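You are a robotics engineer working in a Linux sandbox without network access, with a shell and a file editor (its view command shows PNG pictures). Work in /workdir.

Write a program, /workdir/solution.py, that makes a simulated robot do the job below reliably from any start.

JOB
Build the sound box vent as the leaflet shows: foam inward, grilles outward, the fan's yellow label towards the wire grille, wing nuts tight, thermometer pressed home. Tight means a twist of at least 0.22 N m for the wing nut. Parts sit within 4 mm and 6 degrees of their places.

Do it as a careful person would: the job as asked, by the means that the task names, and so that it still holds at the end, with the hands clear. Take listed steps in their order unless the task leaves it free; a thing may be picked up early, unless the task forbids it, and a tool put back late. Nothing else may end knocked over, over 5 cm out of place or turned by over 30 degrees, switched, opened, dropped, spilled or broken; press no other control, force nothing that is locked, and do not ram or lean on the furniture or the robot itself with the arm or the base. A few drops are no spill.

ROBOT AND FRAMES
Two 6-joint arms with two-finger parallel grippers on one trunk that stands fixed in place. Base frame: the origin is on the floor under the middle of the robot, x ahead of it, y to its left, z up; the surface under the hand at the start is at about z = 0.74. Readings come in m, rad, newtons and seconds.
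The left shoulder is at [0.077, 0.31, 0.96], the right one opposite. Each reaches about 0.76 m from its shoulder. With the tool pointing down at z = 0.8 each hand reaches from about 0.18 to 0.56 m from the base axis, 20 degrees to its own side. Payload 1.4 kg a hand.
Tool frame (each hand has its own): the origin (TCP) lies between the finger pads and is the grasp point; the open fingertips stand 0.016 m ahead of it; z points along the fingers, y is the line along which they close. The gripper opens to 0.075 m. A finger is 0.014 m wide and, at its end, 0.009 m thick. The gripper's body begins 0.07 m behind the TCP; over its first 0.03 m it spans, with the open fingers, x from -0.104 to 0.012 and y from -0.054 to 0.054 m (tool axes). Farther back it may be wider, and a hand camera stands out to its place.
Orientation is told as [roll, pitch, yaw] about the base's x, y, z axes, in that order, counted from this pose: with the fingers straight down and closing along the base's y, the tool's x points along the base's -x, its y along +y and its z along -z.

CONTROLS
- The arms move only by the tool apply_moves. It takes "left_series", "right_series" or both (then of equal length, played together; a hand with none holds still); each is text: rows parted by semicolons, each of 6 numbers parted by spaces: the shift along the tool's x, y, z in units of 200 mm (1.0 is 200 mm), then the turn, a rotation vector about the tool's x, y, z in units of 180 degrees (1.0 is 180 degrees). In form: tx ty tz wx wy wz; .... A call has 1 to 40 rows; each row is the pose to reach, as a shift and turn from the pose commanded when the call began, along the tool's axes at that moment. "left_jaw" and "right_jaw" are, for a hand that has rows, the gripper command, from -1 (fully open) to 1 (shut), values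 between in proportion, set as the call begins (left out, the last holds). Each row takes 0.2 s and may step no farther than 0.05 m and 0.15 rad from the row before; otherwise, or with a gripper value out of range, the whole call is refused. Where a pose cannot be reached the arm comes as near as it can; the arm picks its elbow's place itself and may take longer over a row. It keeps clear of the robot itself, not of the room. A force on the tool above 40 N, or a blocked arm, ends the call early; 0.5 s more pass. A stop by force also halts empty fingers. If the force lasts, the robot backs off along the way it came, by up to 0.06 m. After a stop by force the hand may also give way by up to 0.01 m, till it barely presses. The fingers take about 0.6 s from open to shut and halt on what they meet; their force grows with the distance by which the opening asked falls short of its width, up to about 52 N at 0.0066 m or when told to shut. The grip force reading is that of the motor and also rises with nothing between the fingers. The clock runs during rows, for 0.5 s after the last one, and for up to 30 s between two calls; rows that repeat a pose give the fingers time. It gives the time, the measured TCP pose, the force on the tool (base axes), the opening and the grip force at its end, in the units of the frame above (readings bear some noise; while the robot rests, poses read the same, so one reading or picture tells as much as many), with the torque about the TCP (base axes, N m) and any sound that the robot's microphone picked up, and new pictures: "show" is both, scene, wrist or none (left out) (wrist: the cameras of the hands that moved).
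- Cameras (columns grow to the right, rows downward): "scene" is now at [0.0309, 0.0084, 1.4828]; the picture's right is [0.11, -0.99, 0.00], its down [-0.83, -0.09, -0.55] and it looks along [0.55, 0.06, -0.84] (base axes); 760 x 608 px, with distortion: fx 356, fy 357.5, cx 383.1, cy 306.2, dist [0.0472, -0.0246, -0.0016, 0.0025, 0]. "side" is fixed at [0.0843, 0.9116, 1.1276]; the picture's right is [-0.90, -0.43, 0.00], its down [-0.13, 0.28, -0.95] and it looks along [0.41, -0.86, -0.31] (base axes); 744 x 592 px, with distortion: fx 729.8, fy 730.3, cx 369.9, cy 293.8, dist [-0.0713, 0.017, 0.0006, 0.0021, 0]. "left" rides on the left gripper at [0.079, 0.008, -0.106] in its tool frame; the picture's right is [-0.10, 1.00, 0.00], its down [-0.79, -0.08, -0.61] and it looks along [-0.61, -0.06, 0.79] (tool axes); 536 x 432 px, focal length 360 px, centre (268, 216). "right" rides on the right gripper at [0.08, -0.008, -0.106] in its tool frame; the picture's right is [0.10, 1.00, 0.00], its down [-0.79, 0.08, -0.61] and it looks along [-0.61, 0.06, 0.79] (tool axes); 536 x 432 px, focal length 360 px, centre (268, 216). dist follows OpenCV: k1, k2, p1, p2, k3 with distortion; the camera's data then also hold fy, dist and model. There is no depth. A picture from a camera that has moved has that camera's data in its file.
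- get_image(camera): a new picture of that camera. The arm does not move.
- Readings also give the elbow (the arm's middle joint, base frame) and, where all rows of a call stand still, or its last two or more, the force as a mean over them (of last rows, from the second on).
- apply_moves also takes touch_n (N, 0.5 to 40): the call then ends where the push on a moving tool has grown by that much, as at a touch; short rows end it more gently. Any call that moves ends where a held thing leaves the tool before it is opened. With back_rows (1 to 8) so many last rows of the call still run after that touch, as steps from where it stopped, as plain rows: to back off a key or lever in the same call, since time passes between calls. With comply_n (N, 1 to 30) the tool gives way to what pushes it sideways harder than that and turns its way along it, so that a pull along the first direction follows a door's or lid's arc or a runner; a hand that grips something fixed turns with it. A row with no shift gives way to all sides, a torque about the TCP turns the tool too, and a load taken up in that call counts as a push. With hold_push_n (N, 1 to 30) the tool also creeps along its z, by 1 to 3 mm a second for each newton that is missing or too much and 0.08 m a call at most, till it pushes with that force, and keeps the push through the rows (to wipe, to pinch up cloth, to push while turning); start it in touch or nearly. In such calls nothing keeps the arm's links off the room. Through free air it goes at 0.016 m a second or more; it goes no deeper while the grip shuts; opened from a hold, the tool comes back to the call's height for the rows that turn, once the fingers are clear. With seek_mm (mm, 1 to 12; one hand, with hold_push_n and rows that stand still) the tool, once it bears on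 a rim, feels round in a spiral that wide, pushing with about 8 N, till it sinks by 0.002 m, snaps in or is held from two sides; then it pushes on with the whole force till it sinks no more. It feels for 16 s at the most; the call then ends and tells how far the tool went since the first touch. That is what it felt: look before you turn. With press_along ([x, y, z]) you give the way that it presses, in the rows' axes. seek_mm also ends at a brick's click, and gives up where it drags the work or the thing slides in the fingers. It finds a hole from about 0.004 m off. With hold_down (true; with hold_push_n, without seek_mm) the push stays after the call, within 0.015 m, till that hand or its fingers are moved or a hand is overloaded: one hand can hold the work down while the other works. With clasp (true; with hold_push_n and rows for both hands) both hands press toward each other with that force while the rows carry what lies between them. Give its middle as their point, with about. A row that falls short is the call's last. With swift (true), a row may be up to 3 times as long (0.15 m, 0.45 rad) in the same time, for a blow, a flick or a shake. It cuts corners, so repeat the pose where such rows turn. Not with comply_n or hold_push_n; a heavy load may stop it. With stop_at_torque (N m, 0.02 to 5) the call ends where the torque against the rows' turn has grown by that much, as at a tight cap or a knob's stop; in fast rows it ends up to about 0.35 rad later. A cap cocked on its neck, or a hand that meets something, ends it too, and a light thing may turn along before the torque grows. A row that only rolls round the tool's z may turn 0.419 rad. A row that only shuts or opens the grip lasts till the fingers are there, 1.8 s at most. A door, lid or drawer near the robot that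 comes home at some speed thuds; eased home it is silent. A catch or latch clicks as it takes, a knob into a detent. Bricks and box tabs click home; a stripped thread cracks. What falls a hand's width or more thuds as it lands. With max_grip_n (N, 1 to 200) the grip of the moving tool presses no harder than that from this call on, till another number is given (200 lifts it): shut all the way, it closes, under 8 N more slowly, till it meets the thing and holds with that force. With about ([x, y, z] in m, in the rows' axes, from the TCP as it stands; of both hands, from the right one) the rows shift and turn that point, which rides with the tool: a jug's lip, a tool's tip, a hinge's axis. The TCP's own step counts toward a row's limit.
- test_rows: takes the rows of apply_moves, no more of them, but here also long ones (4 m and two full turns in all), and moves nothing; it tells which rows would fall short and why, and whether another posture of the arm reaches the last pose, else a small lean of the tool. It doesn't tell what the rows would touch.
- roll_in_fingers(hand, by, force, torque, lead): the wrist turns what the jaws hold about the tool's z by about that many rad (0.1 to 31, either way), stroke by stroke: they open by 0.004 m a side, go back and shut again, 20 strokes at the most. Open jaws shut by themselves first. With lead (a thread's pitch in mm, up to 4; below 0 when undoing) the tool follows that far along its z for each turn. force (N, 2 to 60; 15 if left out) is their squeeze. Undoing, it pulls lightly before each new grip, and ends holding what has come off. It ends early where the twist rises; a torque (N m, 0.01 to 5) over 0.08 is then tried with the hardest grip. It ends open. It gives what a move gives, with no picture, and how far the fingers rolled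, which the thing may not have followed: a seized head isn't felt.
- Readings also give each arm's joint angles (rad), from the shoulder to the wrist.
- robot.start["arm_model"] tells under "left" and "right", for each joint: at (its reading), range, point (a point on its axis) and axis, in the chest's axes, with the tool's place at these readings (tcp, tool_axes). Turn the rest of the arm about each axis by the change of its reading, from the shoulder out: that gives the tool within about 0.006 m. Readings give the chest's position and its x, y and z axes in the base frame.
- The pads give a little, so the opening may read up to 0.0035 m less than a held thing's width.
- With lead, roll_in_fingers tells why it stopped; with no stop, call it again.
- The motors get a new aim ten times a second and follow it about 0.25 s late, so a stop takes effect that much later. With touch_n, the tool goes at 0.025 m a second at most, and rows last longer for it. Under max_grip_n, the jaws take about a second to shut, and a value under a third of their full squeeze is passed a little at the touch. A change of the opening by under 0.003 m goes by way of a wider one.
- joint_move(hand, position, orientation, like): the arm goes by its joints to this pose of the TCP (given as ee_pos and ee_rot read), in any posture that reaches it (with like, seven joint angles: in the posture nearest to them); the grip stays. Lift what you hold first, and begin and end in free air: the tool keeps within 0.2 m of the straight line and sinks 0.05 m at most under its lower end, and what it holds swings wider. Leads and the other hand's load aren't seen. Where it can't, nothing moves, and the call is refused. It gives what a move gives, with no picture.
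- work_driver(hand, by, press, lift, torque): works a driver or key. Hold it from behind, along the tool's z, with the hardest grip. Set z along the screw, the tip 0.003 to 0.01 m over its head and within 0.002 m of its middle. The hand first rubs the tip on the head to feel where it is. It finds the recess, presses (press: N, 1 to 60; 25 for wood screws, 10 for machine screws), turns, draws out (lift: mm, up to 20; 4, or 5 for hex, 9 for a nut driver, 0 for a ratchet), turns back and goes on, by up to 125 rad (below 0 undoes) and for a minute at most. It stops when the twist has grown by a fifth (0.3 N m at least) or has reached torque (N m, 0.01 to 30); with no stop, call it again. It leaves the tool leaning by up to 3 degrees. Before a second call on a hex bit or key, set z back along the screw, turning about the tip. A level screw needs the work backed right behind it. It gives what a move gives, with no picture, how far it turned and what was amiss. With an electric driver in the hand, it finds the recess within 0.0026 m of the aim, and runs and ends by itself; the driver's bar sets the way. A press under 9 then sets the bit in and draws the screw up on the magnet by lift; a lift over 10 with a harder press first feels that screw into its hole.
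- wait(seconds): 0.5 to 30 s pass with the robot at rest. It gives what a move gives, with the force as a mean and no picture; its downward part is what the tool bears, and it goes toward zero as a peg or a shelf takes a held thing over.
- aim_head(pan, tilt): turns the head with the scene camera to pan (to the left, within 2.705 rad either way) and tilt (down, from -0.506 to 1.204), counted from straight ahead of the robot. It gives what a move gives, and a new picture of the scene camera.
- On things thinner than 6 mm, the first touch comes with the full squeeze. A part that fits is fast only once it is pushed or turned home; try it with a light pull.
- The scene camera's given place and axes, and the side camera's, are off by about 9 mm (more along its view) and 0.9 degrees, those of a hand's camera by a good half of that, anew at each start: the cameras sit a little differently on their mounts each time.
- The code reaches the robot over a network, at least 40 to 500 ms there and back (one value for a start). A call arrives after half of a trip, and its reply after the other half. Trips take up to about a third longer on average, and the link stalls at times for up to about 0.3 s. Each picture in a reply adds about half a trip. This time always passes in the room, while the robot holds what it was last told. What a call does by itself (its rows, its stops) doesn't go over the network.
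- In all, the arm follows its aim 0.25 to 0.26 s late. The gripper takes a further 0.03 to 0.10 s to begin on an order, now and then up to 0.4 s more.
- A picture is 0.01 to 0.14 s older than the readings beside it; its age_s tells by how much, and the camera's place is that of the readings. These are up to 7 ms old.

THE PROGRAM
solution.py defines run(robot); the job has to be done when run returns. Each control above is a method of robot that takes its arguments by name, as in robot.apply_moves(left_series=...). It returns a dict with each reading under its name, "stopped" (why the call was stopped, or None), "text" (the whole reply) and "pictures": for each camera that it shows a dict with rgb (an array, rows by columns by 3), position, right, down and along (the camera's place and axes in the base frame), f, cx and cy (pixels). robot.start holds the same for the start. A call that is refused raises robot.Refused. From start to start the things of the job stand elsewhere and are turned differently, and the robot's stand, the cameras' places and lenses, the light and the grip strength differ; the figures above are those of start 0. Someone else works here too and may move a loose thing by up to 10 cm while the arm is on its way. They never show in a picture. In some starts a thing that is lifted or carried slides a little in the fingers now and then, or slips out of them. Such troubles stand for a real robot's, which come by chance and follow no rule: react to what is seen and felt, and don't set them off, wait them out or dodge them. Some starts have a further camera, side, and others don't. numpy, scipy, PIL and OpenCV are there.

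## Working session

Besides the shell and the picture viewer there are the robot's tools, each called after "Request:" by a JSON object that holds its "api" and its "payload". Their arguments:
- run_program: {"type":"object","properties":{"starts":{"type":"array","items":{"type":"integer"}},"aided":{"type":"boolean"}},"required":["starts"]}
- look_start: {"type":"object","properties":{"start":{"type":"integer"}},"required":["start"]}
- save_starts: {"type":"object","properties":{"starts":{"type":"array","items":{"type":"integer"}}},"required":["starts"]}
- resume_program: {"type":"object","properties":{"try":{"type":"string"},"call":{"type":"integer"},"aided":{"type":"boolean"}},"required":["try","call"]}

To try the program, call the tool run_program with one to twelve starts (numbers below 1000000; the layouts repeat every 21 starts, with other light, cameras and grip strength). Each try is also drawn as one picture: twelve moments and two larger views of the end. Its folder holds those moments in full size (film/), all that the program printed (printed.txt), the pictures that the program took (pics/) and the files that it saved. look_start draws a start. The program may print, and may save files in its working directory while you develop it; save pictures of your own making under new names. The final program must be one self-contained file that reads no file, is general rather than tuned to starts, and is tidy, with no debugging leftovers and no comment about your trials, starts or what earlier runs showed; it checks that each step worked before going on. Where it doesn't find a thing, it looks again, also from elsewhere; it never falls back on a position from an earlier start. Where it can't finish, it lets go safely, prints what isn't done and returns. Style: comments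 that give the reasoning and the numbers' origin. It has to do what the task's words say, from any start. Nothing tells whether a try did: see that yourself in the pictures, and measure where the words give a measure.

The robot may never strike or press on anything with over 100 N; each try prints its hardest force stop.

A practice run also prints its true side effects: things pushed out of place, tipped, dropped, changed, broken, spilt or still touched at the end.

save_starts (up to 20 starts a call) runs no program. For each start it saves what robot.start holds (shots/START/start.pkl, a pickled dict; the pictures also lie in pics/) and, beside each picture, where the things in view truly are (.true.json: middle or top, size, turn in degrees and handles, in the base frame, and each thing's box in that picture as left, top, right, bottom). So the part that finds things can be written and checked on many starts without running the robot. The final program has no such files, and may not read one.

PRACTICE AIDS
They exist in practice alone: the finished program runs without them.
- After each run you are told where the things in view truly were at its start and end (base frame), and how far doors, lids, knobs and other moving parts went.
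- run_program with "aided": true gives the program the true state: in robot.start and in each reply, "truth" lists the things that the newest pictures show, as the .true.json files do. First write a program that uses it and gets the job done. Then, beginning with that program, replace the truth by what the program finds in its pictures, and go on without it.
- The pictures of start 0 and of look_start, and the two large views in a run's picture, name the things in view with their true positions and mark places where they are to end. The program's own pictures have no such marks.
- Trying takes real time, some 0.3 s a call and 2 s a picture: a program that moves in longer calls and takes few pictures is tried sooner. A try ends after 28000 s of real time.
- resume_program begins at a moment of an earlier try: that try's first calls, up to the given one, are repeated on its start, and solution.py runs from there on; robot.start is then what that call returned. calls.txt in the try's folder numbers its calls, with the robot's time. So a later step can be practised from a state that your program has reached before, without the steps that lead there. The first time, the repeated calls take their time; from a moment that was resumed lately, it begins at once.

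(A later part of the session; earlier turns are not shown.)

```bash
cd /workdir; cat dev/k3.py
```

```text
# ---------------------------------------------------------------------------------------------
# Keeping clear: boxes against boxes.

def boxes(placed):
    """The poses and half sizes of all boxes of these (poses, shape) pairs."""
    return (np.concatenate([T[..., None, :, :] @ shape.frames for T, shape in placed], -3),
            np.vstack([shape.halves for _, shape in placed]))


def clearance(movers, obstacles, cap=0.04):
    """For each of a row of poses of the moving boxes, their distance from the obstacles, up to `cap`
    (by separating axes, so never overstated; below zero where they overlap)."""
    (frames, half), (back, size) = movers, (inv(obstacles[0]), obstacles[1])
    local = frames[..., :3, 3] @ back[:, :3, :3].reshape(-1, 3).T + back[:, :3, 3].ravel()
    beyond = np.maximum(np.abs(local) - size.ravel(), 0) ** 2
    reach = (np.linalg.norm(half, axis=1)[:, None] + cap) ** 2
    row, mover, other = np.nonzero(beyond[..., 0::3] + beyond[..., 1::3] + beyond[..., 2::3] < reach)
    D = back[other] @ frames[row, mover]
    R = D[:, :3, :3]
    own, fixed = np.swapaxes(R, 1, 2), np.broadcast_to(np.eye(3), R.shape)
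    axes = unit(np.concatenate([fixed, own, np.cross(fixed[:, :, None], own[:, None]).reshape(-1, 9, 3)], 1) + 1e-9)
    apart = np.abs(axes @ D[:, :3, 3:]) - np.abs(axes) @ size[other][..., None] - np.abs(axes @ R) @ half[mover][..., None]
    result = np.full(len(frames), cap)
    np.minimum.at(result, row, apart.max((1, 2), initial=-1))
    return result


# ---------------------------------------------------------------------------------------------
# The arms: where they truly are, and how to bring them to a pose in spite of friction.

OPENING = 0.075
# A finger's cross-sections as the hand's camera shows them: height, front, back, inner and outer face (mm).
FINGER = [(15.6, 8.3, -4.2, 0, 0.6), (9.3, 6.1, -11.1, 0, 4.1), (-9.6, 6.6, -27.2, 0.6, 6.7),
          (-49.9, 6.8, -61, 3.1, 23.2)]


def finger_shape(side):
    rings = [np.array([[f, side * i, z], [b, side * i, z], [f, side * o, z], [b, side * (i + o) / 2, z]])
             for z, f, b, i, o in FINGER]
    return Shape(*[(DARK, np.vstack(pair)) for pair in zip(rings, rings[1:])],
                 box(OTHER, (-88, 10), (2 * side, 27 * side), (-69, -48)))


def finger_bulk(side):
    """The same outline in steps, and at least as thick as the description has the finger's end."""
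    return Shape(*[box(OTHER, (back, 8), (0, side * thick), z) for z, back, thick in (
        ((13, 16), -5, 8), ((8, 13), -11, 8), ((1, 8), -18, 8), ((-10, 1), -27, 8), ((-23, -10), -38, 12), ((-36, -23), -50, 18),
        ((-49, -36), -61, 23), ((-69, -49), -88, 27))])


FINGER_BULK = [finger_bulk(1), finger_bulk(-1)]
HAND_SHAPE = Shape(box(OTHER, (-104, 12), 112, (-100, -66)), rod(OTHER, 66, (-200, -100), (-44, 0), sides=8))
LINK_SHAPES = [None, Shape(box(OTHER, 70, 70, (40, 220)), box(OTHER, 110, 110, (220, 300))), Shape(box(OTHER, (-40, 280), 84, (-45, 55))),
               Shape(box(OTHER, (-40, 100), 72, (-110, 30))), None, None]
CAMERA_SHAPE = Shape(box(OTHER, 34, 34, (-32, -2)), box(OTHER, 14, (0, 75), (-70, -20)))
# What each joint's reading may be off by, and how far it rests short of its command (degrees).
JOINT_ERROR = np.array([0.9, 0.8, 0.8, 3.0, 2.0, 4.0]) * DEG
FRICTION = np.array([0.33, 1.25, 0.85, 0.65, 0.65, 0.75]) * DEG
# The joints' stiffness (N m/rad) and the lid's weight (N), from how far the joints give under it: 20 mm in all, at a long reach.
STIFFNESS, LID_WEIGHT = np.array([80, 80, 80, 10, 10, 10]), 3.1
PLAY, JITTER = spread(3.5, 3, 0.6, 0.7), spread(0.6, 0.5, 0.12, 0.16)
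HAND_MOUNT = np.array([3 * MM, 3 * MM, 6.5 * MM, 0.3 * DEG, 0.3 * DEG, 0.3 * DEG])
# With the elbow straighter than this, the robot sets its joints some degrees off, and the tool up to 40 mm.
STRETCHED = 30 * DEG
# About how far the hand and its load travel for a radian of each joint (m).
LEVER = np.array([0.45, 0.45, 0.35, 0.28, 0.22, 0.14])


class Trouble(Exception):
    """A step did not work; whoever catches this looks again and tries anew."""


def camera_pose(data):
    u, _, v = np.linalg.svd(np.stack([data["right"], data["down"], data["along"]], 1))
    return pose(data["position"], u @ v)


def read_pose(reply, hand):
    return pose(reply[hand + "_ee_pos"], Rotation.from_euler("xyz", reply[hand + "_ee_rot"]).as_matrix() @ DOWN)


class Arm:
    def __init__(self, rig, name):
        self.rig, self.name, self.links, world = rig, name, [], rig.world
        self.root = Node(world, "link", rig.base, None, spread(2.5, 1.5, 0, 0))
        # The readings are true to about 2 mm for a tool that points down in the middle of its range. So each joint's
        # error comes with a shift of the whole arm that cancels it there; a level tool may lie 25 mm short.
        links = chain(name, ik(name, tool_pose([0.42, 0.31 * SIDE[name], 0.9]))[0])
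        for axis, error, shape, T in zip(JOINT_AXES, JOINT_ERROR, LINK_SHAPES, links):
            self.links.append(link := Node(world, "link", (self.links or [self.root])[-1], shape=shape))
            effect = np.zeros(len(world.cov))
            effect[link.slots[3 + axis]], effect[self.root.slots[:3]] = 1, np.cross(T[:3, axis], T[:3, 3] - links[-1][:3, 3])
            world.cov += error ** 2 * np.outer(effect, effect)
        self.hand = Node(world, "hand", self.links[-1], None, PLAY, HAND_SHAPE)
        self.fingers = [Node(world, "finger", self.hand, None, np.eye(6)[1] * 0.2 * MM, finger_shape(s)) for s in (1, -1)]
        self.camera = Node(world, "camera", self.hand, None, HAND_MOUNT, CAMERA_SHAPE)
        self.grasp = Node(world, "grasp", self.hand)
        start = rig.robot.start
        self.camera.read = inv(read_pose(start, name)) @ camera_pose(start["pictures"][name])
        self.q = ik(name, read_pose(start, name))[0]
        self.command = self.q.copy()
        self.lag, self.borne = np.array([-FRICTION, FRICTION]), np.zeros(6)
        self.held, self.jaw, self.adrift = None, OPENING, False
        self.update(start)

    def update(self, reply):
        q = ik(self.name, read_pose(reply, self.name))[0]
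        moved = np.abs(q - self.q).max()
        self.hand.fade(math.exp(-moved / (50 * DEG)), PLAY)
        self.hand.loosen(JITTER * min(moved / (0.3 * DEG), 1))
        self.q, self.width = q, reply[self.name + "_grip_width"]
        self.force = np.array(reply[self.name + "_wrist_force"])
        for node, T in zip(self.links + [self.hand], arm_links(self.name, q)):
            node.read = T
        for node, side in zip(self.fingers, (1, -1)):
            node.read = pose([0, side * self.width / 2, 0])

    @property
    def pose(self):
        return self.hand.pose

    @property
    def offsets(self):
        return np.array([rotvec(link.T[:3, :3])[axis] for link, axis in zip(self.links, JOINT_AXES)])

    def chain(self, q):
        """Where the links, and at last the tool, truly are at these joint readings."""
        *links, tool = (self.root.pose @ T for T in chain(self.name, q + self.offsets))
        return *links, tool @ self.hand.T

    @property
    def laden(self):
        """Whether the hand holds the lid; all other parts are light enough to pass for friction."""
        return bool(self.held) and self.held.name == "lid"

    def bearing(self, q):
        """How far each joint's command must run ahead to bear the load."""
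        if not self.laden:
            return np.zeros(6)
        links = self.chain(q)
        load = (links[-1] @ inv(self.pose) @ self.held.pose)[:3, 3]
        weight = LID_WEIGHT * (load[2] > TABLE_Z + 0.004)
        return weight / STIFFNESS * [link[:3, axis] @ np.cross(load - link[:3, 3], [0, 0, 1]) for link, axis in zip(links, JOINT_AXES)]

    def solve(self, T):
        """The joint readings at which the tool truly has the poses T, and the room left to the joints' ends."""
        return ik(self.name, inv(self.root.pose) @ T @ inv(self.hand.T), self.offsets)

    def parts(self, T, opening):
        """The hand's parts, as (poses, shape) pairs, with the tool at the poses T."""
        fingers = [(T @ flat_pose(0, side * opening / 2, 0, 0), shape) for side, shape in zip((1, -1), FINGER_BULK)]
        return [(T, HAND_SHAPE), (T @ self.camera.read, CAMERA_SHAPE), *fingers]

    def boxes(self, q, opening=None):
        """The boxes of the arm at a row of joint readings: as it is now, or empty with this opening."""
        *links, T = self.chain(q)
        placed = [(link, shape) for link, shape in zip(links, LINK_SHAPES) if shape]
        if opening is None:
            opening = max(self.width, self.jaw)
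            if self.held:
                placed.append((T @ inv(self.pose) @ self.held.pose, self.held.shape))
        return boxes(placed + self.parts(T, opening))

    def route(self, goal, obstacles):
        """A joint path to the goal: straight up, along the straight joint line raised over whatever
        is in its way, and straight down. On a table higher is safer, so no search is needed."""
        margin = 0.04 if self.laden else 0.025
        line = np.linspace(self.q, goal, 3 + int(np.linalg.norm((goal - self.q) * LEVER) / 0.03))
        tools, layers, stuck = self.chain(line)[-1], [line], False
        for height in np.arange(1, 19) * 0.015:
            q, room = self.solve(up(height) @ tools)
            # Where the tool cannot rise as it is turned, the shoulder alone lifts it on.
            stuck = stuck | (room < 0.005)
            layers.append(np.where(stuck[:, None], layers[-1] - np.eye(6)[1] * 0.015 / LEVER[1], q))
        layers = np.array(layers)
        room = clearance(self.boxes(layers.reshape(-1, 6)), obstacles, margin).reshape(len(layers), -1)
        # The other hand may be overhead; then the way must stay lower.
        for top in (19, 12, 7, 3, 1):
            least = np.minimum.accumulate(room[top - 1::-1])[::-1]
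            need = (least >= least[-1] - 0.001).argmax(0)
            if least[-1].min() > 0.006 and all(room[:need[k] + 1, k].min() > min(room[0, k] - 0.005, 0.003) for k in (0, -1)):
                break
        else:
            raise Trouble("no free way")
        n = np.arange(len(line))
        level = np.max([np.interp(n, [i, j], need[[i, j]], 0, 0) for i, j in itertools.combinations(n, 2)], 0)
        across = [[np.interp(level[k], range(len(layers)), joint) for joint in layers[:, k].T] for k in n]
        # The arm follows 0.25 s late, so it rests at the two corners not to cut them.
        return list(np.vstack([layers[need[0]:0:-2, 0][::-1], across[0 if need[0] else 1:], layers[need[-1]:0:-2, -1], line[-1:]]))

    def send(self, commands, jaw=None, **options):
        """Play joint commands as rows, split where a row would step too far."""
        path, limits = [self.command], np.array([0.04, 0.14]) * (3 if options.get("swift") else 1)
        for q in commands:
            for count in itertools.count(1):
                part = np.linspace(path[-1], q, count + 1)
                poses = fk(self.name, part)
                if (np.linalg.norm(gap(poses[:-1], poses[1:]).reshape(-1, 2, 3), axis=2) <= limits).all():
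                    break
            path += list(part[1:])
        if jaw is not None:
            self.jaw = jaw
            options[self.name + "_jaw"] = float(np.clip(1 - 2 * jaw / OPENING, -1, 1))
        for first in range(1, len(path), 40):
            part = np.array(path[first:first + 40])
            rows = gap(fk(self.name, self.command), fk(self.name, part)) / np.repeat([0.2, math.pi], 3)
            options[self.name + "_series"] = "; ".join(" ".join("%.6f" % v for v in row) for row in rows)
            reply = self.rig.call("apply_moves", **options)
            self.command = part[-1]
            if reply["stopped"]:
                # A stop sets the command of both arms to about where they stand.
                for arm in self.rig.arms.values():
                    arm.command, arm.borne, arm.adrift = arm.q.copy(), np.zeros(6), True
                break
            if "out of reach" in reply["text"]:
                self.resync()
        return reply

    def follow(self, path, touching=False, **options):
        """Move the joints' readings along a path: each command runs ahead of its joint by the friction in the
        way it goes. In free air, that friction is learnt from where the joints come to rest. A tool that is
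        `touching` stays behind its path, so each joint's way is then reckoned from where it stands."""
        commands, last, ahead, way = [], self.q, self.command - self.q - self.borne, np.full(6, -1)
        free = options.pop("learn", not touching)
        learn = free and min(self.q[2], path[-1][2]) > STRETCHED
        for q in path:
            since = self.q if touching else last
            moves = np.abs(q - since) > 0.04 * DEG
            way, last = np.where(moves, q > since, way), np.where(moves, q, since)
            ahead, self.borne = np.where(moves, self.lag[way, range(6)], ahead), self.bearing(last)
            commands.append(np.clip(last + ahead + self.borne, Q_LOW + 0.002, Q_HIGH - 0.002))
        reply = self.send(commands, **options)
        if reply["stopped"] and (free or "left the tool" in reply["stopped"]):
            raise Trouble(reply["stopped"])
        for j in np.flatnonzero((way >= 0) & learn):
            short = self.command[j] - self.q[j] - self.borne[j]
            self.lag[way[j], j] += 0.4 * np.clip(short - self.lag[way[j], j], -0.6 * DEG, 0.6 * DEG)
        return reply

    def glide(self, *poses, step=0.012, **options):
        """Move the tool through these poses along straight lines."""
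        path = [self.pose]
        for T in poses:
            way = gap(path[-1], T)
            count = 2 + int(max(np.linalg.norm(way[:3]) / step, np.linalg.norm(way[3:]) / 0.1))
            path += list(path[-1] @ nudge(np.linspace(0, 1, count + 1)[1:, None] * way))
        q, room = self.solve(np.array(path[1:]))
        if room.min() < -0.03:
            raise Trouble("out of reach")
        return self.follow(list(q), **options)

    def lift(self, height, **options):
        """Raise the tool by that much, or as far as it can go."""
        q, room = self.solve(up(np.linspace(0, height, 3 + int(height / 0.012))[1:]) @ self.pose)
        if room[0] > -0.01:
            self.follow(list(q[np.minimum.accumulate(room) > -0.01]), **options)

    def home_in(self, T, within, point=(0, 0, 0), tries=5):
        """Glide to T, and go on correcting until a point that rides with the tool is that near its place."""
        for _ in range(tries):
            miss = gap(self.pose, T)
            if max(np.linalg.norm(miss[:3] + np.cross(miss[3:], point)), 0.06 * np.linalg.norm(miss[3:])) < within:
                break
            self.glide(T)

    def resync(self):
        """Make the command known again, after a stop or where the robot could not reach it."""
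        T = fk(self.name, self.q)
        self.command, self.borne, self.adrift = self.q.copy(), np.zeros(6), False
        with contextlib.suppress(self.rig.robot.Refused):
            self.rig.call("joint_move", hand=self.name, position=T[:3, 3].tolist(),
                          orientation=Rotation.from_matrix(T[:3, :3] @ DOWN).as_euler("xyz").tolist())

    def relax(self):
        """Stop pressing: command each joint into the middle of its friction."""
        self.borne = np.zeros(6)
        self.send([self.q + self.lag.mean(0)])

    def set_jaw(self, opening, **options):
        return self.send([self.command] * 2, jaw=opening, **options)


class Rig:
    """The robot and the belief about it and the room."""

    def __init__(self, robot):
        self.robot, self.world = robot, World()
        self.head = Node(self.world, "camera", None, None, 1.8 * HAND_MOUNT)
        # The things are placed as the head first sees them, so its error shows as a shift of both arms.
        self.base = Node(self.world, "link", None, None, spread(10, 0.5, 0.1, 0.8))
        self.arms = {name: Arm(self, name) for name in SIDE}

    def call(self, control, **arguments):
        reply = getattr(self.robot, control)(**arguments)
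        if "left_ee_pos" in reply:
            for arm in self.arms.values():
                arm.update(reply)
        return reply

    def picture(self, camera):
        data = self.call("get_image", camera=camera)["pictures"][camera]
        if camera in self.arms:
            return Picture(data, self.arms[camera].camera)
        self.head.read = camera_pose(data)
        return Picture(data, self.head)
```

```bash
cd /workdir; cat dev/k4.py
```

```text
# ---------------------------------------------------------------------------------------------
# Finding the things.

def sweep(attitudes, spots, yaws):
    """Every attitude (a pose at the table's origin), at every spot (x, y), turned by every yaw."""
    turned = (pose(R=turn(2, np.asarray(yaws, float)))[:, None] @ np.array(attitudes)).reshape(-1, 4, 4)
    return (pose(np.insert(np.asarray(spots, float), 2, 0, axis=1))[:, None] @ turned).reshape(-1, 4, 4)


def patch(middle, radius, step):
    line = np.arange(-round(radius / step), round(radius / step) + 1) * step
    grid = np.stack(np.meshgrid(line, line), -1).reshape(-1, 2)
    return grid[np.linalg.norm(grid, axis=1) <= radius + 1e-6] + middle[:2]


def resting(shape, R, level):
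    """The pose with attitude R at which a shape's lowest corner lies at the given level."""
    return pose([0, 0, level - (shape.corners @ R.T)[:, 2].min()], R)


# How things can come to lie, other than upright: turns about their x and y axes (degrees).
FACE_DOWN, FACE_UP, ON_END, ON_OTHER_END = (-90, 0), (90, 0), (0, 90), (0, -90)
LYING = dict(baffle=[FACE_UP, ON_END], filter=[FACE_UP, ON_END], louvre=[FACE_UP, FACE_DOWN, ON_END, ON_OTHER_END],
             grille=[FACE_UP, FACE_DOWN, ON_END, ON_OTHER_END], wall=[FACE_UP, FACE_DOWN], fan=[FACE_UP, FACE_DOWN],
             buffer=[(90, 0)], nut=[(90, 0), (122, 0)], thermometer=[(a, 0) for a in (92, 60, 35, 10, 180)])


def attitudes(kind, level=TABLE_Z, leaning=False):
    """The ways in which a thing can rest on a flat surface, the usual one first; or a panel may also be leaning on something."""
    if kind == "leaflet":
        return [pose([0, 0, level], turn(1, LEAFLET_LEAN))]
    ways = [(0, 0)] * (kind != "thermometer") + LYING.get(kind, []) + [(a, 0) for a in (-56, -28, 28, 56) if leaning and kind in SEATS]
    return [resting(SHAPES[kind], turn(0, a * DEG) @ turn(1, b * DEG), level) for a, b in ways]


# The table as a half-space, and the plate that carries the arms (measured from the side camera's pictures).
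GROUND = Shape(box(GREEN, 4000, 4000, (-200, 0)), box(OTHER, (-100, 158), 1040, (75, 153)))
SEATED = spread(0.4, 0.2, 0.7, 0.6)
NOWHERE = up(-5)
BOARDS = ("rack", "tray", "floor", "lid")
COMES_ON = dict(baffle="rack", fan="tray", thermometer="tray")
# What gives a thing away in a picture: a material, about how high that lies (mm), and how finely to search (mm).
SIGNS = dict(rack=(BLUE, 60, 12), leaflet=(PAPER, 0, 25), tray=(WOOD, 38, 15), floor=(WOOD, 18, 15), lid=(WOOD, 9, 15),
             fan=(DARK, 35, 12), baffle=(DARK, 40, 8), filter=(BLUE, 30, 10), louvre=(WOOD, 20, 12), grille=(WOOD, 20, 12),
             wall=(WOOD, 20, 15), buffer=(DARK, 7, 4), nut=(CHROME, 8, 4), thermometer=(CHROME, 15, 6))


def about(point, axis, degrees):
    return pose(point) @ pose(R=turn(axis, np.array(degrees) * DEG)) @ pose(-point)


def twins(kind):
    """The turns that leave a thing looking nearly as it did: in a panel's plane, and end for end."""
    centre = SHAPES[kind].centre
    if kind == "leaflet":
        # Its printed lines also pass for its edges, so it is tried farther along them.
        return [flat_pose(0, step * np.array([-2, -1, 1, 2]), 0, 0) for step in (0.025, 0.008)]
    found = [about(centre, 2, (90, 180, 270) if kind == "tray" else (180,))] * (kind in ("tray", "floor", "lid", *SEATS))
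    if kind in SEATS and kind != "fan":
        found.insert(0, about(np.array([0, 0, TALL * MM / 2]), 1, (180,) if kind in ("baffle", "wall") else (90, 180, 270)))
    return found


def middle(thing):
    return carry(thing.pose, thing.shape.centre)


def sits(thing, T, within):
    """Whether a thing is that near the pose T; how a round one is turned, or a two-faced one, does not matter."""
    off = gap(T, thing.pose)
    if thing.name in ("baffle", "filter") and T[:3, 1] @ thing.pose[:3, 1] < 0:
        off = gap(T @ place(0, 0, 180), thing.pose)
    if thing.name in ("buffer", "nut", "thermometer"):
        off[3:] = np.linalg.norm(T[:3, 2] - thing.pose[:3, 2]), 0, 0
    return (np.abs(off) < within).all()


class Room:
    def __init__(self, rig):
        self.rig, self.world, self.things = rig, rig.world, {}
        self.table = Node(self.world, "table", None, up(TABLE_Z))

    def add(self, kind, parent=None, T=None, sigma=None):
        thing = Node(self.world, kind, parent, NOWHERE if T is None else T, sigma, SHAPES[kind])
        # What does not ride on a board has to be seen from close by before it is taken.
        thing.sure = parent is not None
        self.things.setdefault(kind, []).append(thing)
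        return thing

    def at_rest(self, without=()):
        return [thing for things in self.things.values() for thing in things
                if thing.name != "leaflet" and not any(node in without for node in thing.line)]

    def obstacles(self, without=(), arm=None):
        """The boxes of the table, of all things but these and what rides on them, and of an arm."""
        frames, half = boxes([(up(TABLE_Z), GROUND)] + [(thing.pose, thing.shape) for thing in self.at_rest(without) + self.things["leaflet"]])
        if arm:
            more = arm.boxes(arm.q)
            frames, half = np.vstack([frames, more[0]]), np.vstack([half, more[1] + 0.01])
        return frames, half

    def on_level(self, picture, pixels, z):
        origin, rays = picture.camera.pose[:3, 3], picture.rays(np.asarray(pixels, float))
        return (origin + rays * (z - origin[2]) / np.minimum(rays[:, 2:], -1e-3))[:, :2]

    def find_table(self, picture):
        green = cv2.morphologyEx((picture.suits[..., GREEN] > 0.6).astype(np.uint8), cv2.MORPH_OPEN, np.ones((3, 3)))
        _, labels, stats, _ = cv2.connectedComponentsWithStats(cv2.dilate(green, np.ones((25, 25))))
        # The rim is drawn in by 5 px (12 mm), about what the camera's own error may put it out by.
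        green = cv2.erode(green, np.ones((11, 11))) * (labels == 1 + stats[1:, cv2.CC_STAT_AREA].argmax())
        pixels = np.argwhere(green)[::3, ::-1]
        rim = cv2.approxPolyDP(cv2.convexHull(pixels.astype(np.int32)), 2, True)[:, 0]
        self.rim = picture.rays(rim.astype(float)) @ picture.camera.pose[:3, :3]
        self.place_table()

    def place_table(self):
        """Lay the rim on the table's plane, by what is now known of the head camera's pose."""
        eye, rays = self.rig.head.pose[:3, 3], self.rim @ self.rig.head.pose[:3, :3].T
        self.outline = (eye + rays * (TABLE_Z - eye[2]) / np.minimum(rays[:, 2:], -1e-3))[:, :2]
        corners = np.array([[x, y, z] for x, y in self.outline / MM for z in (-30, 0)], float)
        self.table.shape = Shape((GREEN, corners))

    def on_table(self, spots, margin):
        """Which of the spots lie that far within the table's rim."""
        sides = self.table.shape.planes[np.abs(self.table.shape.planes[:, 2]) < 0.5]
        return (spots[..., :2] @ sides[:, :2].T + sides[:, 3]).max(-1) < -margin

    def ground(self, spots, without=None):
        """The height of the table, or of the board that lies there, at each spot."""
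        level = np.full(len(spots), TABLE_Z)
        for board in self.at_rest([without]):
            if board.name in BOARDS:
                corners = board.shape.corners[:8]
                local = carry(inv(board.pose), np.insert(spots, 2, board.pose[2, 3], axis=1))[:, :2]
                over = ((local > corners.min(0)[:2]) & (local < corners.max(0)[:2])).all(1)
                level = np.where(over, np.maximum(level, board.pose[2, 3] + corners[:, 2].max()), level)
        return level

    def slots(self, kind):
        """The slots, as (board, pose on it), in which a panel of this kind can stand."""
        rack, floor = self.things["rack"][0], self.things["floor"][0]
        if kind == "wall":
            found = [(rack, at) for at in RACKED[kind]] + [(floor, at) for at in SEATS[kind]]
        elif kind == "fan":
            found = [(floor, at) for at in SEATS[kind]]
        else:
            found = [(rack, at) for at in RACK_BAFFLES + RACKED["filter"] + RACKED["louvre"] + RACKED["grille"]]
            found += [(floor, at) for at in SEATS[kind] + [(x, y, 0) for x in (-30, 0, 30) for _, y, _ in SEATS["wall"]]]
        return [(board, place(*at) @ place(0, 0, a)) for board, at in found for a in (0, 180)]

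    def odd_spots(self, picture, thing):
        """Spots on the table under pixels that have the thing's colour and that nothing known accounts for."""
        material, height, step = SIGNS[thing.name]
        mask = cv2.morphologyEx((picture.suits[..., material] > 0.5).astype(np.uint8), cv2.MORPH_OPEN, np.ones((3, 3)))
        pixels, found = np.argwhere(mask)[:, ::-1], []
        hidden = [node for node in self.world.nodes if thing in node.line]
        levels = np.unique(self.ground(patch(self.outline.mean(0), 0.8, 0.08), thing).round(2))
        for level in [TABLE_Z] if thing.name in BOARDS + ("leaflet",) else levels:
            z = level + height * MM
            spots = np.unique(np.round(self.on_level(picture, pixels, z) / (step * MM)), axis=0) * step * MM
            spots = spots[self.on_table(spots, -0.005)]
            if thing.name not in BOARDS + ("leaflet",):
                spots = spots[np.abs(self.ground(spots, thing) - level) < 0.007]
            if thing.name == "thermometer":
                # The leaflet is as white as the dial, and its outline is known only roughly.
                leaflet = self.things["leaflet"][0]
                spots = spots[(np.abs(carry(inv(leaflet.pose), np.insert(spots, 2, z, axis=1))[:, :2]) > [0.025, 0.26]).any(1)]
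            seen = picture.project(np.insert(spots, 2, z, axis=1))
            known = self.world.cast(picture.camera.pose[:3, 3], picture.rays(seen), hidden)[2]
            found.append(spots[picture.suit(seen, known) < 0.5])
        return np.vstack(found)

    def find(self, picture, thing, near=None, seats=(), avoid=(), askew=False):
        """Find a thing, with what rides on it, anywhere or within 15 cm of a point, but not at the points to avoid.
        It may lie in one of the seats, or (askew) lean on something. Returns the match's merit."""
        kind, shape, spots = thing.name, thing.shape, self.odd_spots(picture, thing)
        board = kind in BOARDS + ("leaflet",)
        if near is not None:
            spots = np.vstack([spots[np.linalg.norm(spots - near[:2], axis=1) < 0.15], patch(near, 0.01, 0.01)])
        poses = sweep(attitudes(kind, leaning=askew), spots, np.arange(0, 360, 360 if kind == "buffer" and not askew else 7.5 if board else 15) * DEG)
        if not board:
            poses[:, :2, 3] -= carry(poses, shape.centre)[:, :2] - poses[:, :2, 3]
            poses[:, 2, 3] += self.ground(carry(poses, shape.centre)[:, :2], thing) - TABLE_Z
        slots = (self.slots(kind) if kind in SEATS else []) + [(seat.parent, seat.T) for seat in seats]
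        likely = np.array([holder.pose @ T for holder, T in slots] + [thing.pose])
        likely = likely[(likely[:, 2, 3] > 0) & (near is None or np.linalg.norm(likely[:, :2, 3] - near[:2], axis=1) < 0.15)]
        poses = np.vstack([poses, likely])
        centres = carry(poses, shape.centre)

        def prior(T):
            """A thing mostly rests in its usual way, best of all in a slot or where it was, and near the board that it comes on."""
            at, upright = carry(T, shape.centre), T[:, 2, 2]
            known = (np.linalg.norm(at[:, None] - carry(likely, shape.centre), axis=2) < 0.016) & (
                np.abs(np.abs(T[:, None, 2, :3]) - np.abs(likely[:, 2, :3])).max(2) < 0.3) & (upright[:, None] * likely[:, 2, 2] > -0.5)
            sunk = carry(T, shape.corners)[..., 2].min(1) < self.ground(at[:, :2], thing) - 0.006
            bonus = np.where(known.any(1), 0.5, 0.3 * (upright > 0.9) * (kind != "thermometer") - 0.5 * (upright < -0.9) - 0.5 * sunk * (kind in SEATS))
            if kind in COMES_ON and near is None:
                bonus -= np.clip(8 * (np.linalg.norm(at - middle(self.things[COMES_ON[kind]][0]), axis=1) - 0.28), 0, 1)
            return bonus

        # No guess may lie within another thing, or a seated panel would be taken for its lost twin.
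        free = np.all([node.shape.distance(carry(inv(node.pose), centres)) > 0.002 for node in self.at_rest([thing]) if not board]
                      + [np.linalg.norm(centres - point, axis=1) > 0.06 for point in avoid] + [centres[:, 2] > 0], 0)
        if not free.any():
            return 0
        riders = {node: node.shape for node in self.at_rest() if node.parent is thing}
        thing.shape = Shape(*shape.solids, *[solid for node in riders for solid in node.shape.moved(node.T)])
        for node in riders:
            node.shape = None
        sigma = spread(8, 0.3, 0.05, 2.5) if board else spread(0.6 * SIGNS[kind][2], 0.5, 0.3, 8)
        if kind == "thermometer" or askew and not board:
            sigma = spread(0.6 * SIGNS[kind][2], 1 + 60 * shape.radius, 7, 8)
        merit = hunt(self.world, picture, thing, poses[free], sigma, 6 if near is None else 4, prior, twins(kind))
        for node, own in {**riders, thing: shape}.items():
            node.shape = own
        self.read_marks(picture, thing)
        if kind == "thermometer":
            # It is round, so its x axis may as well be level.
            thing.T = thing.T @ flat_pose(0, 0, 0, math.atan2(-thing.pose[2, 0], thing.pose[2, 1]))
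        fitting = [(holder, T) for holder, T in slots if sits(thing, holder.pose @ T, spread(6, 3, 5, 8))]
        if fitting:
            thing.put(*fitting[-1], SEATED)
        elif not board:
            # What reaches into another part has most likely borrowed that part's edges.
            others = boxes([(node.pose, node.shape) for node in self.at_rest([thing]) if node.name not in BOARDS])
            merit -= 1.0 * (clearance(boxes([(thing.pose[None], shape)]), others)[0] < -0.005)
        say("   find", kind, bool(thing.parent), merit, *self.world.note, len(poses), middle(thing) * 1e3, thing.pose[:3, 2], yaw_of(thing.pose) / DEG)
        return merit

    def read_marks(self, picture, thing):
        """Make sure which way round a thing lies whose outline hardly tells. False if the picture does not show it."""
        read = {"fan": self.read_label, "lid": self.read_hole}.get(thing.name)
        return not read or read(picture, thing)

    def read_label(self, picture, fan):
        """Turn the fan's pose round if the colour of its hub says so. False if the hub does not show well."""
        eye = picture.camera.pose[:3, 3]
        facing = unit(eye - middle(fan)) @ fan.pose[:3, 1]
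        hub = fan.shape.centre + np.insert(patch(np.zeros(2), 0.009, 0.003), 1, math.copysign(0.0125, facing), axis=1)
        pixels = picture.project(carry(fan.pose, hub))
        shows = picture.inside(pixels) & (self.world.cast(eye, picture.rays(pixels))[1] == self.world.nodes.index(fan))
        if abs(facing) < 0.3 or shows.mean() < 0.7:
            return False
        if (picture.suit(pixels[shows], YELLOW).mean() > 0.3) != (facing > 0):
            fan.put(fan.parent, fan.T @ place(0, 0, 180), spread(2, 0.5, 0.5, 2), True)
        return True

    def read_hole(self, picture, lid):
        """Turn the lid's pose round if the thermometer's hole shows at its other end. False if that stays unclear."""
        eye, dips = picture.camera.pose[:3, 3], []
        for end in (1, -1):
            spots = carry(lid.pose, np.insert(patch(end * MM * np.array(PROBE_HOLE), 0.008, 0.001), 2, LID * MM, axis=1))
            pixels = picture.project(spots)
            shows = picture.inside(pixels) & (self.world.cast(eye, spots - eye)[0] > 0.99)
            # The hole, an eighth of this patch, takes over 35 % of the wood's red away; grain and noise under 8 %.
            red = picture.rgb[(*np.rint(pixels[shows]).astype(int).T[::-1], 0)]
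            dips.append(1 - np.percentile(red, 4) / np.median(red) if shows.mean() > 0.8 else 0.2)
        self.world.dips = dips  # DEV
        if dips[1] > dips[0] + 0.12:
            lid.put(lid.parent, lid.T @ place(0, 0, 180), spread(1.5, 0.3, 0.1, 0.5), True)
        return abs(dips[1] - dips[0]) > 0.12

    def survey(self, picture):
        """Find all things in the head's picture, the large ones first."""
        self.find_table(picture)
        for kind, contents in (("rack", RACKED), ("leaflet", {}), ("tray", ON_TRAY), ("floor", {}), ("lid", {})):
            board = self.add(kind)
            for name, places in contents.items():
                for at in places:
                    self.add(name, board, place(*at), SEATED if kind == "rack" else spread(1.5, 0.1, 0.1, 2))
            self.find(picture, board)
        for kind in ("fan", "baffle", "baffle", "baffle", "thermometer"):
            merit = self.find(picture, thing := self.add(kind))
        # The thermometer is small and mirrors the table; a weak match would only stand in the way as a phantom.
        if merit < 1.8:
            thing.put(None, NOWHERE @ self.things["tray"][0].pose, np.zeros(6))
```

```bash
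cd /workdir; ls runs | tail -8; cat tmp/sl.sh; W=170 tmp/sl.sh 034_start248 27 28 | tail -70
```

```text
029_start201
030_start216
030_start220
031_start220
033_start234
033_start239
034_start246
034_start248
#!/bin/bash
# sl.sh run from to [grep -v pattern]
awk "/== step $2 /{f=1} /== step $3 /{f=0} f" /workdir/runs/$1/out.txt | sed 's/) ([-0-9. e]*)/)/' | tr '\n' '~' | sed 's/~      @/ @/g' | tr '~' '\n' | sed 's/^ *//' | grep -v "${4:-zzzz}" | cut -c1-${W:-130}
glance right 0.44 0 [0.0 0.0 0.0] [0.0 0.0 0.0] @963
confirm thermometer 1 0.49 8650.96 0.78 [0.9 -1.4 0.4] [-0.2 -0.3 -0.2]
confirm thermometer 4 0.48 8726.97 0.78 [1.2 -2.2 0.6] [-0.3 -0.5 -1.4]
width 0.0036 0.0049 grip off [-1.1 -0.2 -0.1] [0.0 -0.1 -0.1]
glance right 0.56 0.82 [-0.5 0.4 -0.9] [0.3 0.2 0.3] @972
in hand 1.74 (0.58 6499.37 6950.59) [-0.8 1.2 -3.1] [-0.6 -0.9 4.8]
confirm thermometer 1 0.58 6849.18 0.89 [-0.9 2.1 0.8] [-0.8 -0.1 0.6]
loosened after 0 0
glance left 0.45 0 [0.0 0.0 0.0] [0.0 0.0 0.0] @974
met 0.52
loosened after 0 0
glance left 0.41 0 [0.0 0.0 0.0] [0.0 0.0 0.0] @977
met 0.45
width 0.0374 0.0395 grip off [-0.8 0.4 -0.1] [-0.0 -0.2 0.0]
plan thermometer ((left [-0.3 -0.0 9.8] [0.3 0.0 -1.0] lid365,-80,-63)) 4.24 10 0
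glance left 0.48 0.72 [0.0 2.6 1.7] [-0.2 0.1 0.5] @986
in hand 1.44 (0.52 6076.89 8771.98) [1.8 0.3 -0.3] [1.4 1.6 2.1]
confirm thermometer 1 0.54 8660.29 0.64 [0.8 -0.1 -0.6] [-0.1 -0.2 0.3]
confirm thermometer 4 0.54 8628.55 0.65 [1.0 -0.1 -0.8] [-0.1 -0.2 0.4]
glance right 0.58 0.70 [0.0 1.3 -0.7] [0.4 0.4 -0.0] @989
confirm thermometer 1 0.57 937.77 0.69 [-3.3 -2.5 -3.4] [-0.1 0.2 -0.0]
confirm thermometer 4 0.52 915.85 0.71 [-4.5 -1.2 -5.1] [-0.6 -1.4 -0.1]
aim [1.0 -1.5 -1.0] [-0.1 -0.1 0.1]
aim [0.0 -0.3 -1.0] [-0.0 0.2 0.0]
down 12.95 [1.7 -0.2 12.9] [0.1 -0.7 -0.1] [2.1 -3.5 3.3]
down 10.83 [4.7 1.2 10.8] [-0.0 -2.5 -0.5] [-3.4 3.8 1.8]
glance right 0.59 0.72 [0.4 0.1 -0.1] [-0.1 0.1 -0.0] @999
confirm thermometer 1 0.64 1003.52 0.76 [0.0 0.5 1.7] [-0.1 -0.6 0.0]
aim [-1.0 -0.1 -0.4] [-0.1 -0.2 -0.1]
aim [4.3 -5.3 5.0] [-0.5 -1.3 0.2]
aim [-1.4 -0.6 -2.1] [0.2 0.3 0.0]
down 5.52 [0.3 1.3 5.5] [-0.1 0.1 0.1] [2.0 -3.4 -0.1]
down -3.63 [-0.1 0.9 -3.6] [-0.0 0.1 -0.2] [-0.1 0.5 1.2]
glance left 0.44 0.71 [3.7 -0.7 2.4] [0.2 1.2 0.2] @1010
confirm thermometer 1 0.23 7445.13 0.91 [-1.1 -0.0 -2.5] [-0.3 -0.3 0.1]
confirm thermometer 4 0.23 7834.62 0.91 [-2.6 -0.1 -0.1] [-1.2 -2.1 -0.1]
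TROUBLE the thermometer is not where it was 1010
glance right 0.61 0.78 [-0.7 0.8 0.7] [-0.5 -0.1 0.2] @1014
find thermometer False 1.62 (0.63 3200.29 5136.77) 2665 [367.2 -81.5 854.8] [-0.1 0.0 1.0] -116.09
plan thermometer ((right [2.8 -0.0 15.2] [-0.3 0.0 -1.0] lid365,-80,147)) 4.87 2 0
glance right 0.53 0.77 [-1.1 1.1 0.6] [0.2 0.3 -0.2] @1016
confirm thermometer 1 0.29 7254.54 0.91 [-0.7 -0.6 -0.7] [1.1 -2.9 -3.0]
confirm thermometer 4 0.43 7675.94 0.82 [5.6 -3.0 -3.6] [-5.7 -3.9 5.1]
glance right 0.49 0.74 [2.5 2.4 -0.3] [-0.4 0.6 -0.2] @1018
confirm thermometer 1 0.45 6862.62 0.84 [-1.8 1.5 -1.9] [0.5 0.7 -0.5]
confirm thermometer 4 0.55 6658.77 0.85 [-3.1 1.6 -3.5] [0.8 0.9 -1.3]
width 0.0372 0.0395 grip off [0.2 1.5 0.9] [-0.2 0.2 -0.0]
glance right 0.50 0.74 [0.5 1.6 -0.1] [-0.2 0.2 0.4] @1027
in hand 1.68 (0.53 8036.93 8721.41) [-2.9 -0.4 -2.0] [-1.3 1.8 0.2]
confirm thermometer 1 0.56 8641.11 0.68 [-0.6 -0.0 -0.5] [0.1 0.2 0.1]
confirm thermometer 4 0.55 8615.64 0.68 [-0.8 -0.0 -0.7] [0.1 0.3 0.2]
glance left 0.52 0.77 [1.1 0.3 -1.7] [-0.0 0.4 0.3] @1030
confirm thermometer 1 0.63 997.30 0.68 [0.9 0.5 0.7] [0.2 0.5 -0.1]
confirm thermometer 4 0.61 1006.46 0.67 [1.1 0.3 0.8] [0.5 0.9 -0.1]
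aim [1.4 2.1 0.8] [-0.6 -0.1 0.1]
aim [-0.4 1.3 0.9] [-0.1 0.1 -0.2]
aim [-0.3 1.3 0.2] [-0.1 0.1 -0.2]
down 16.07 [-1.6 -0.8 16.1] [-0.2 0.2 -0.0] [-0.2 0.2 1.1]
down 2.22 [-1.7 -1.2 2.2] [-0.2 0.2 -0.0] [0.7 0.2 0.5]
down -4.22 [-2.0 -1.4 -4.2] [-0.1 0.2 -0.1] [-0.8 0.3 0.5]
glance right 0.52 0.76 [2.1 -2.7 0.3] [0.5 0.3 -0.3] @1043
confirm thermometer 1 0.65 7108.35 0.85 [0.5 0.3 -4.6] [0.0 -0.7 0.1]
lies [0.6 0.3 -4.5] [0.0 -0.7 0.1]
glance right 0.61 0.85 [-0.4 0.1 -0.3] [-0.3 -0.1 0.4] @1046
!! 1048 heard snap
pushed [-0.7 -0.1 -2.6] [1.6 -0.5 14.1]
glance right 0.55 0.76 [1.6 -0.1 0.7] [0.4 0.4 -0.2] @1052
confirm thermometer 1 0.59 5280.37 0.82 [0.3 -0.5 1.4] [-0.3 -0.2 0.0]
lies [72.3 -0.5 10.4]
== end call 1054 t 2464.20
```

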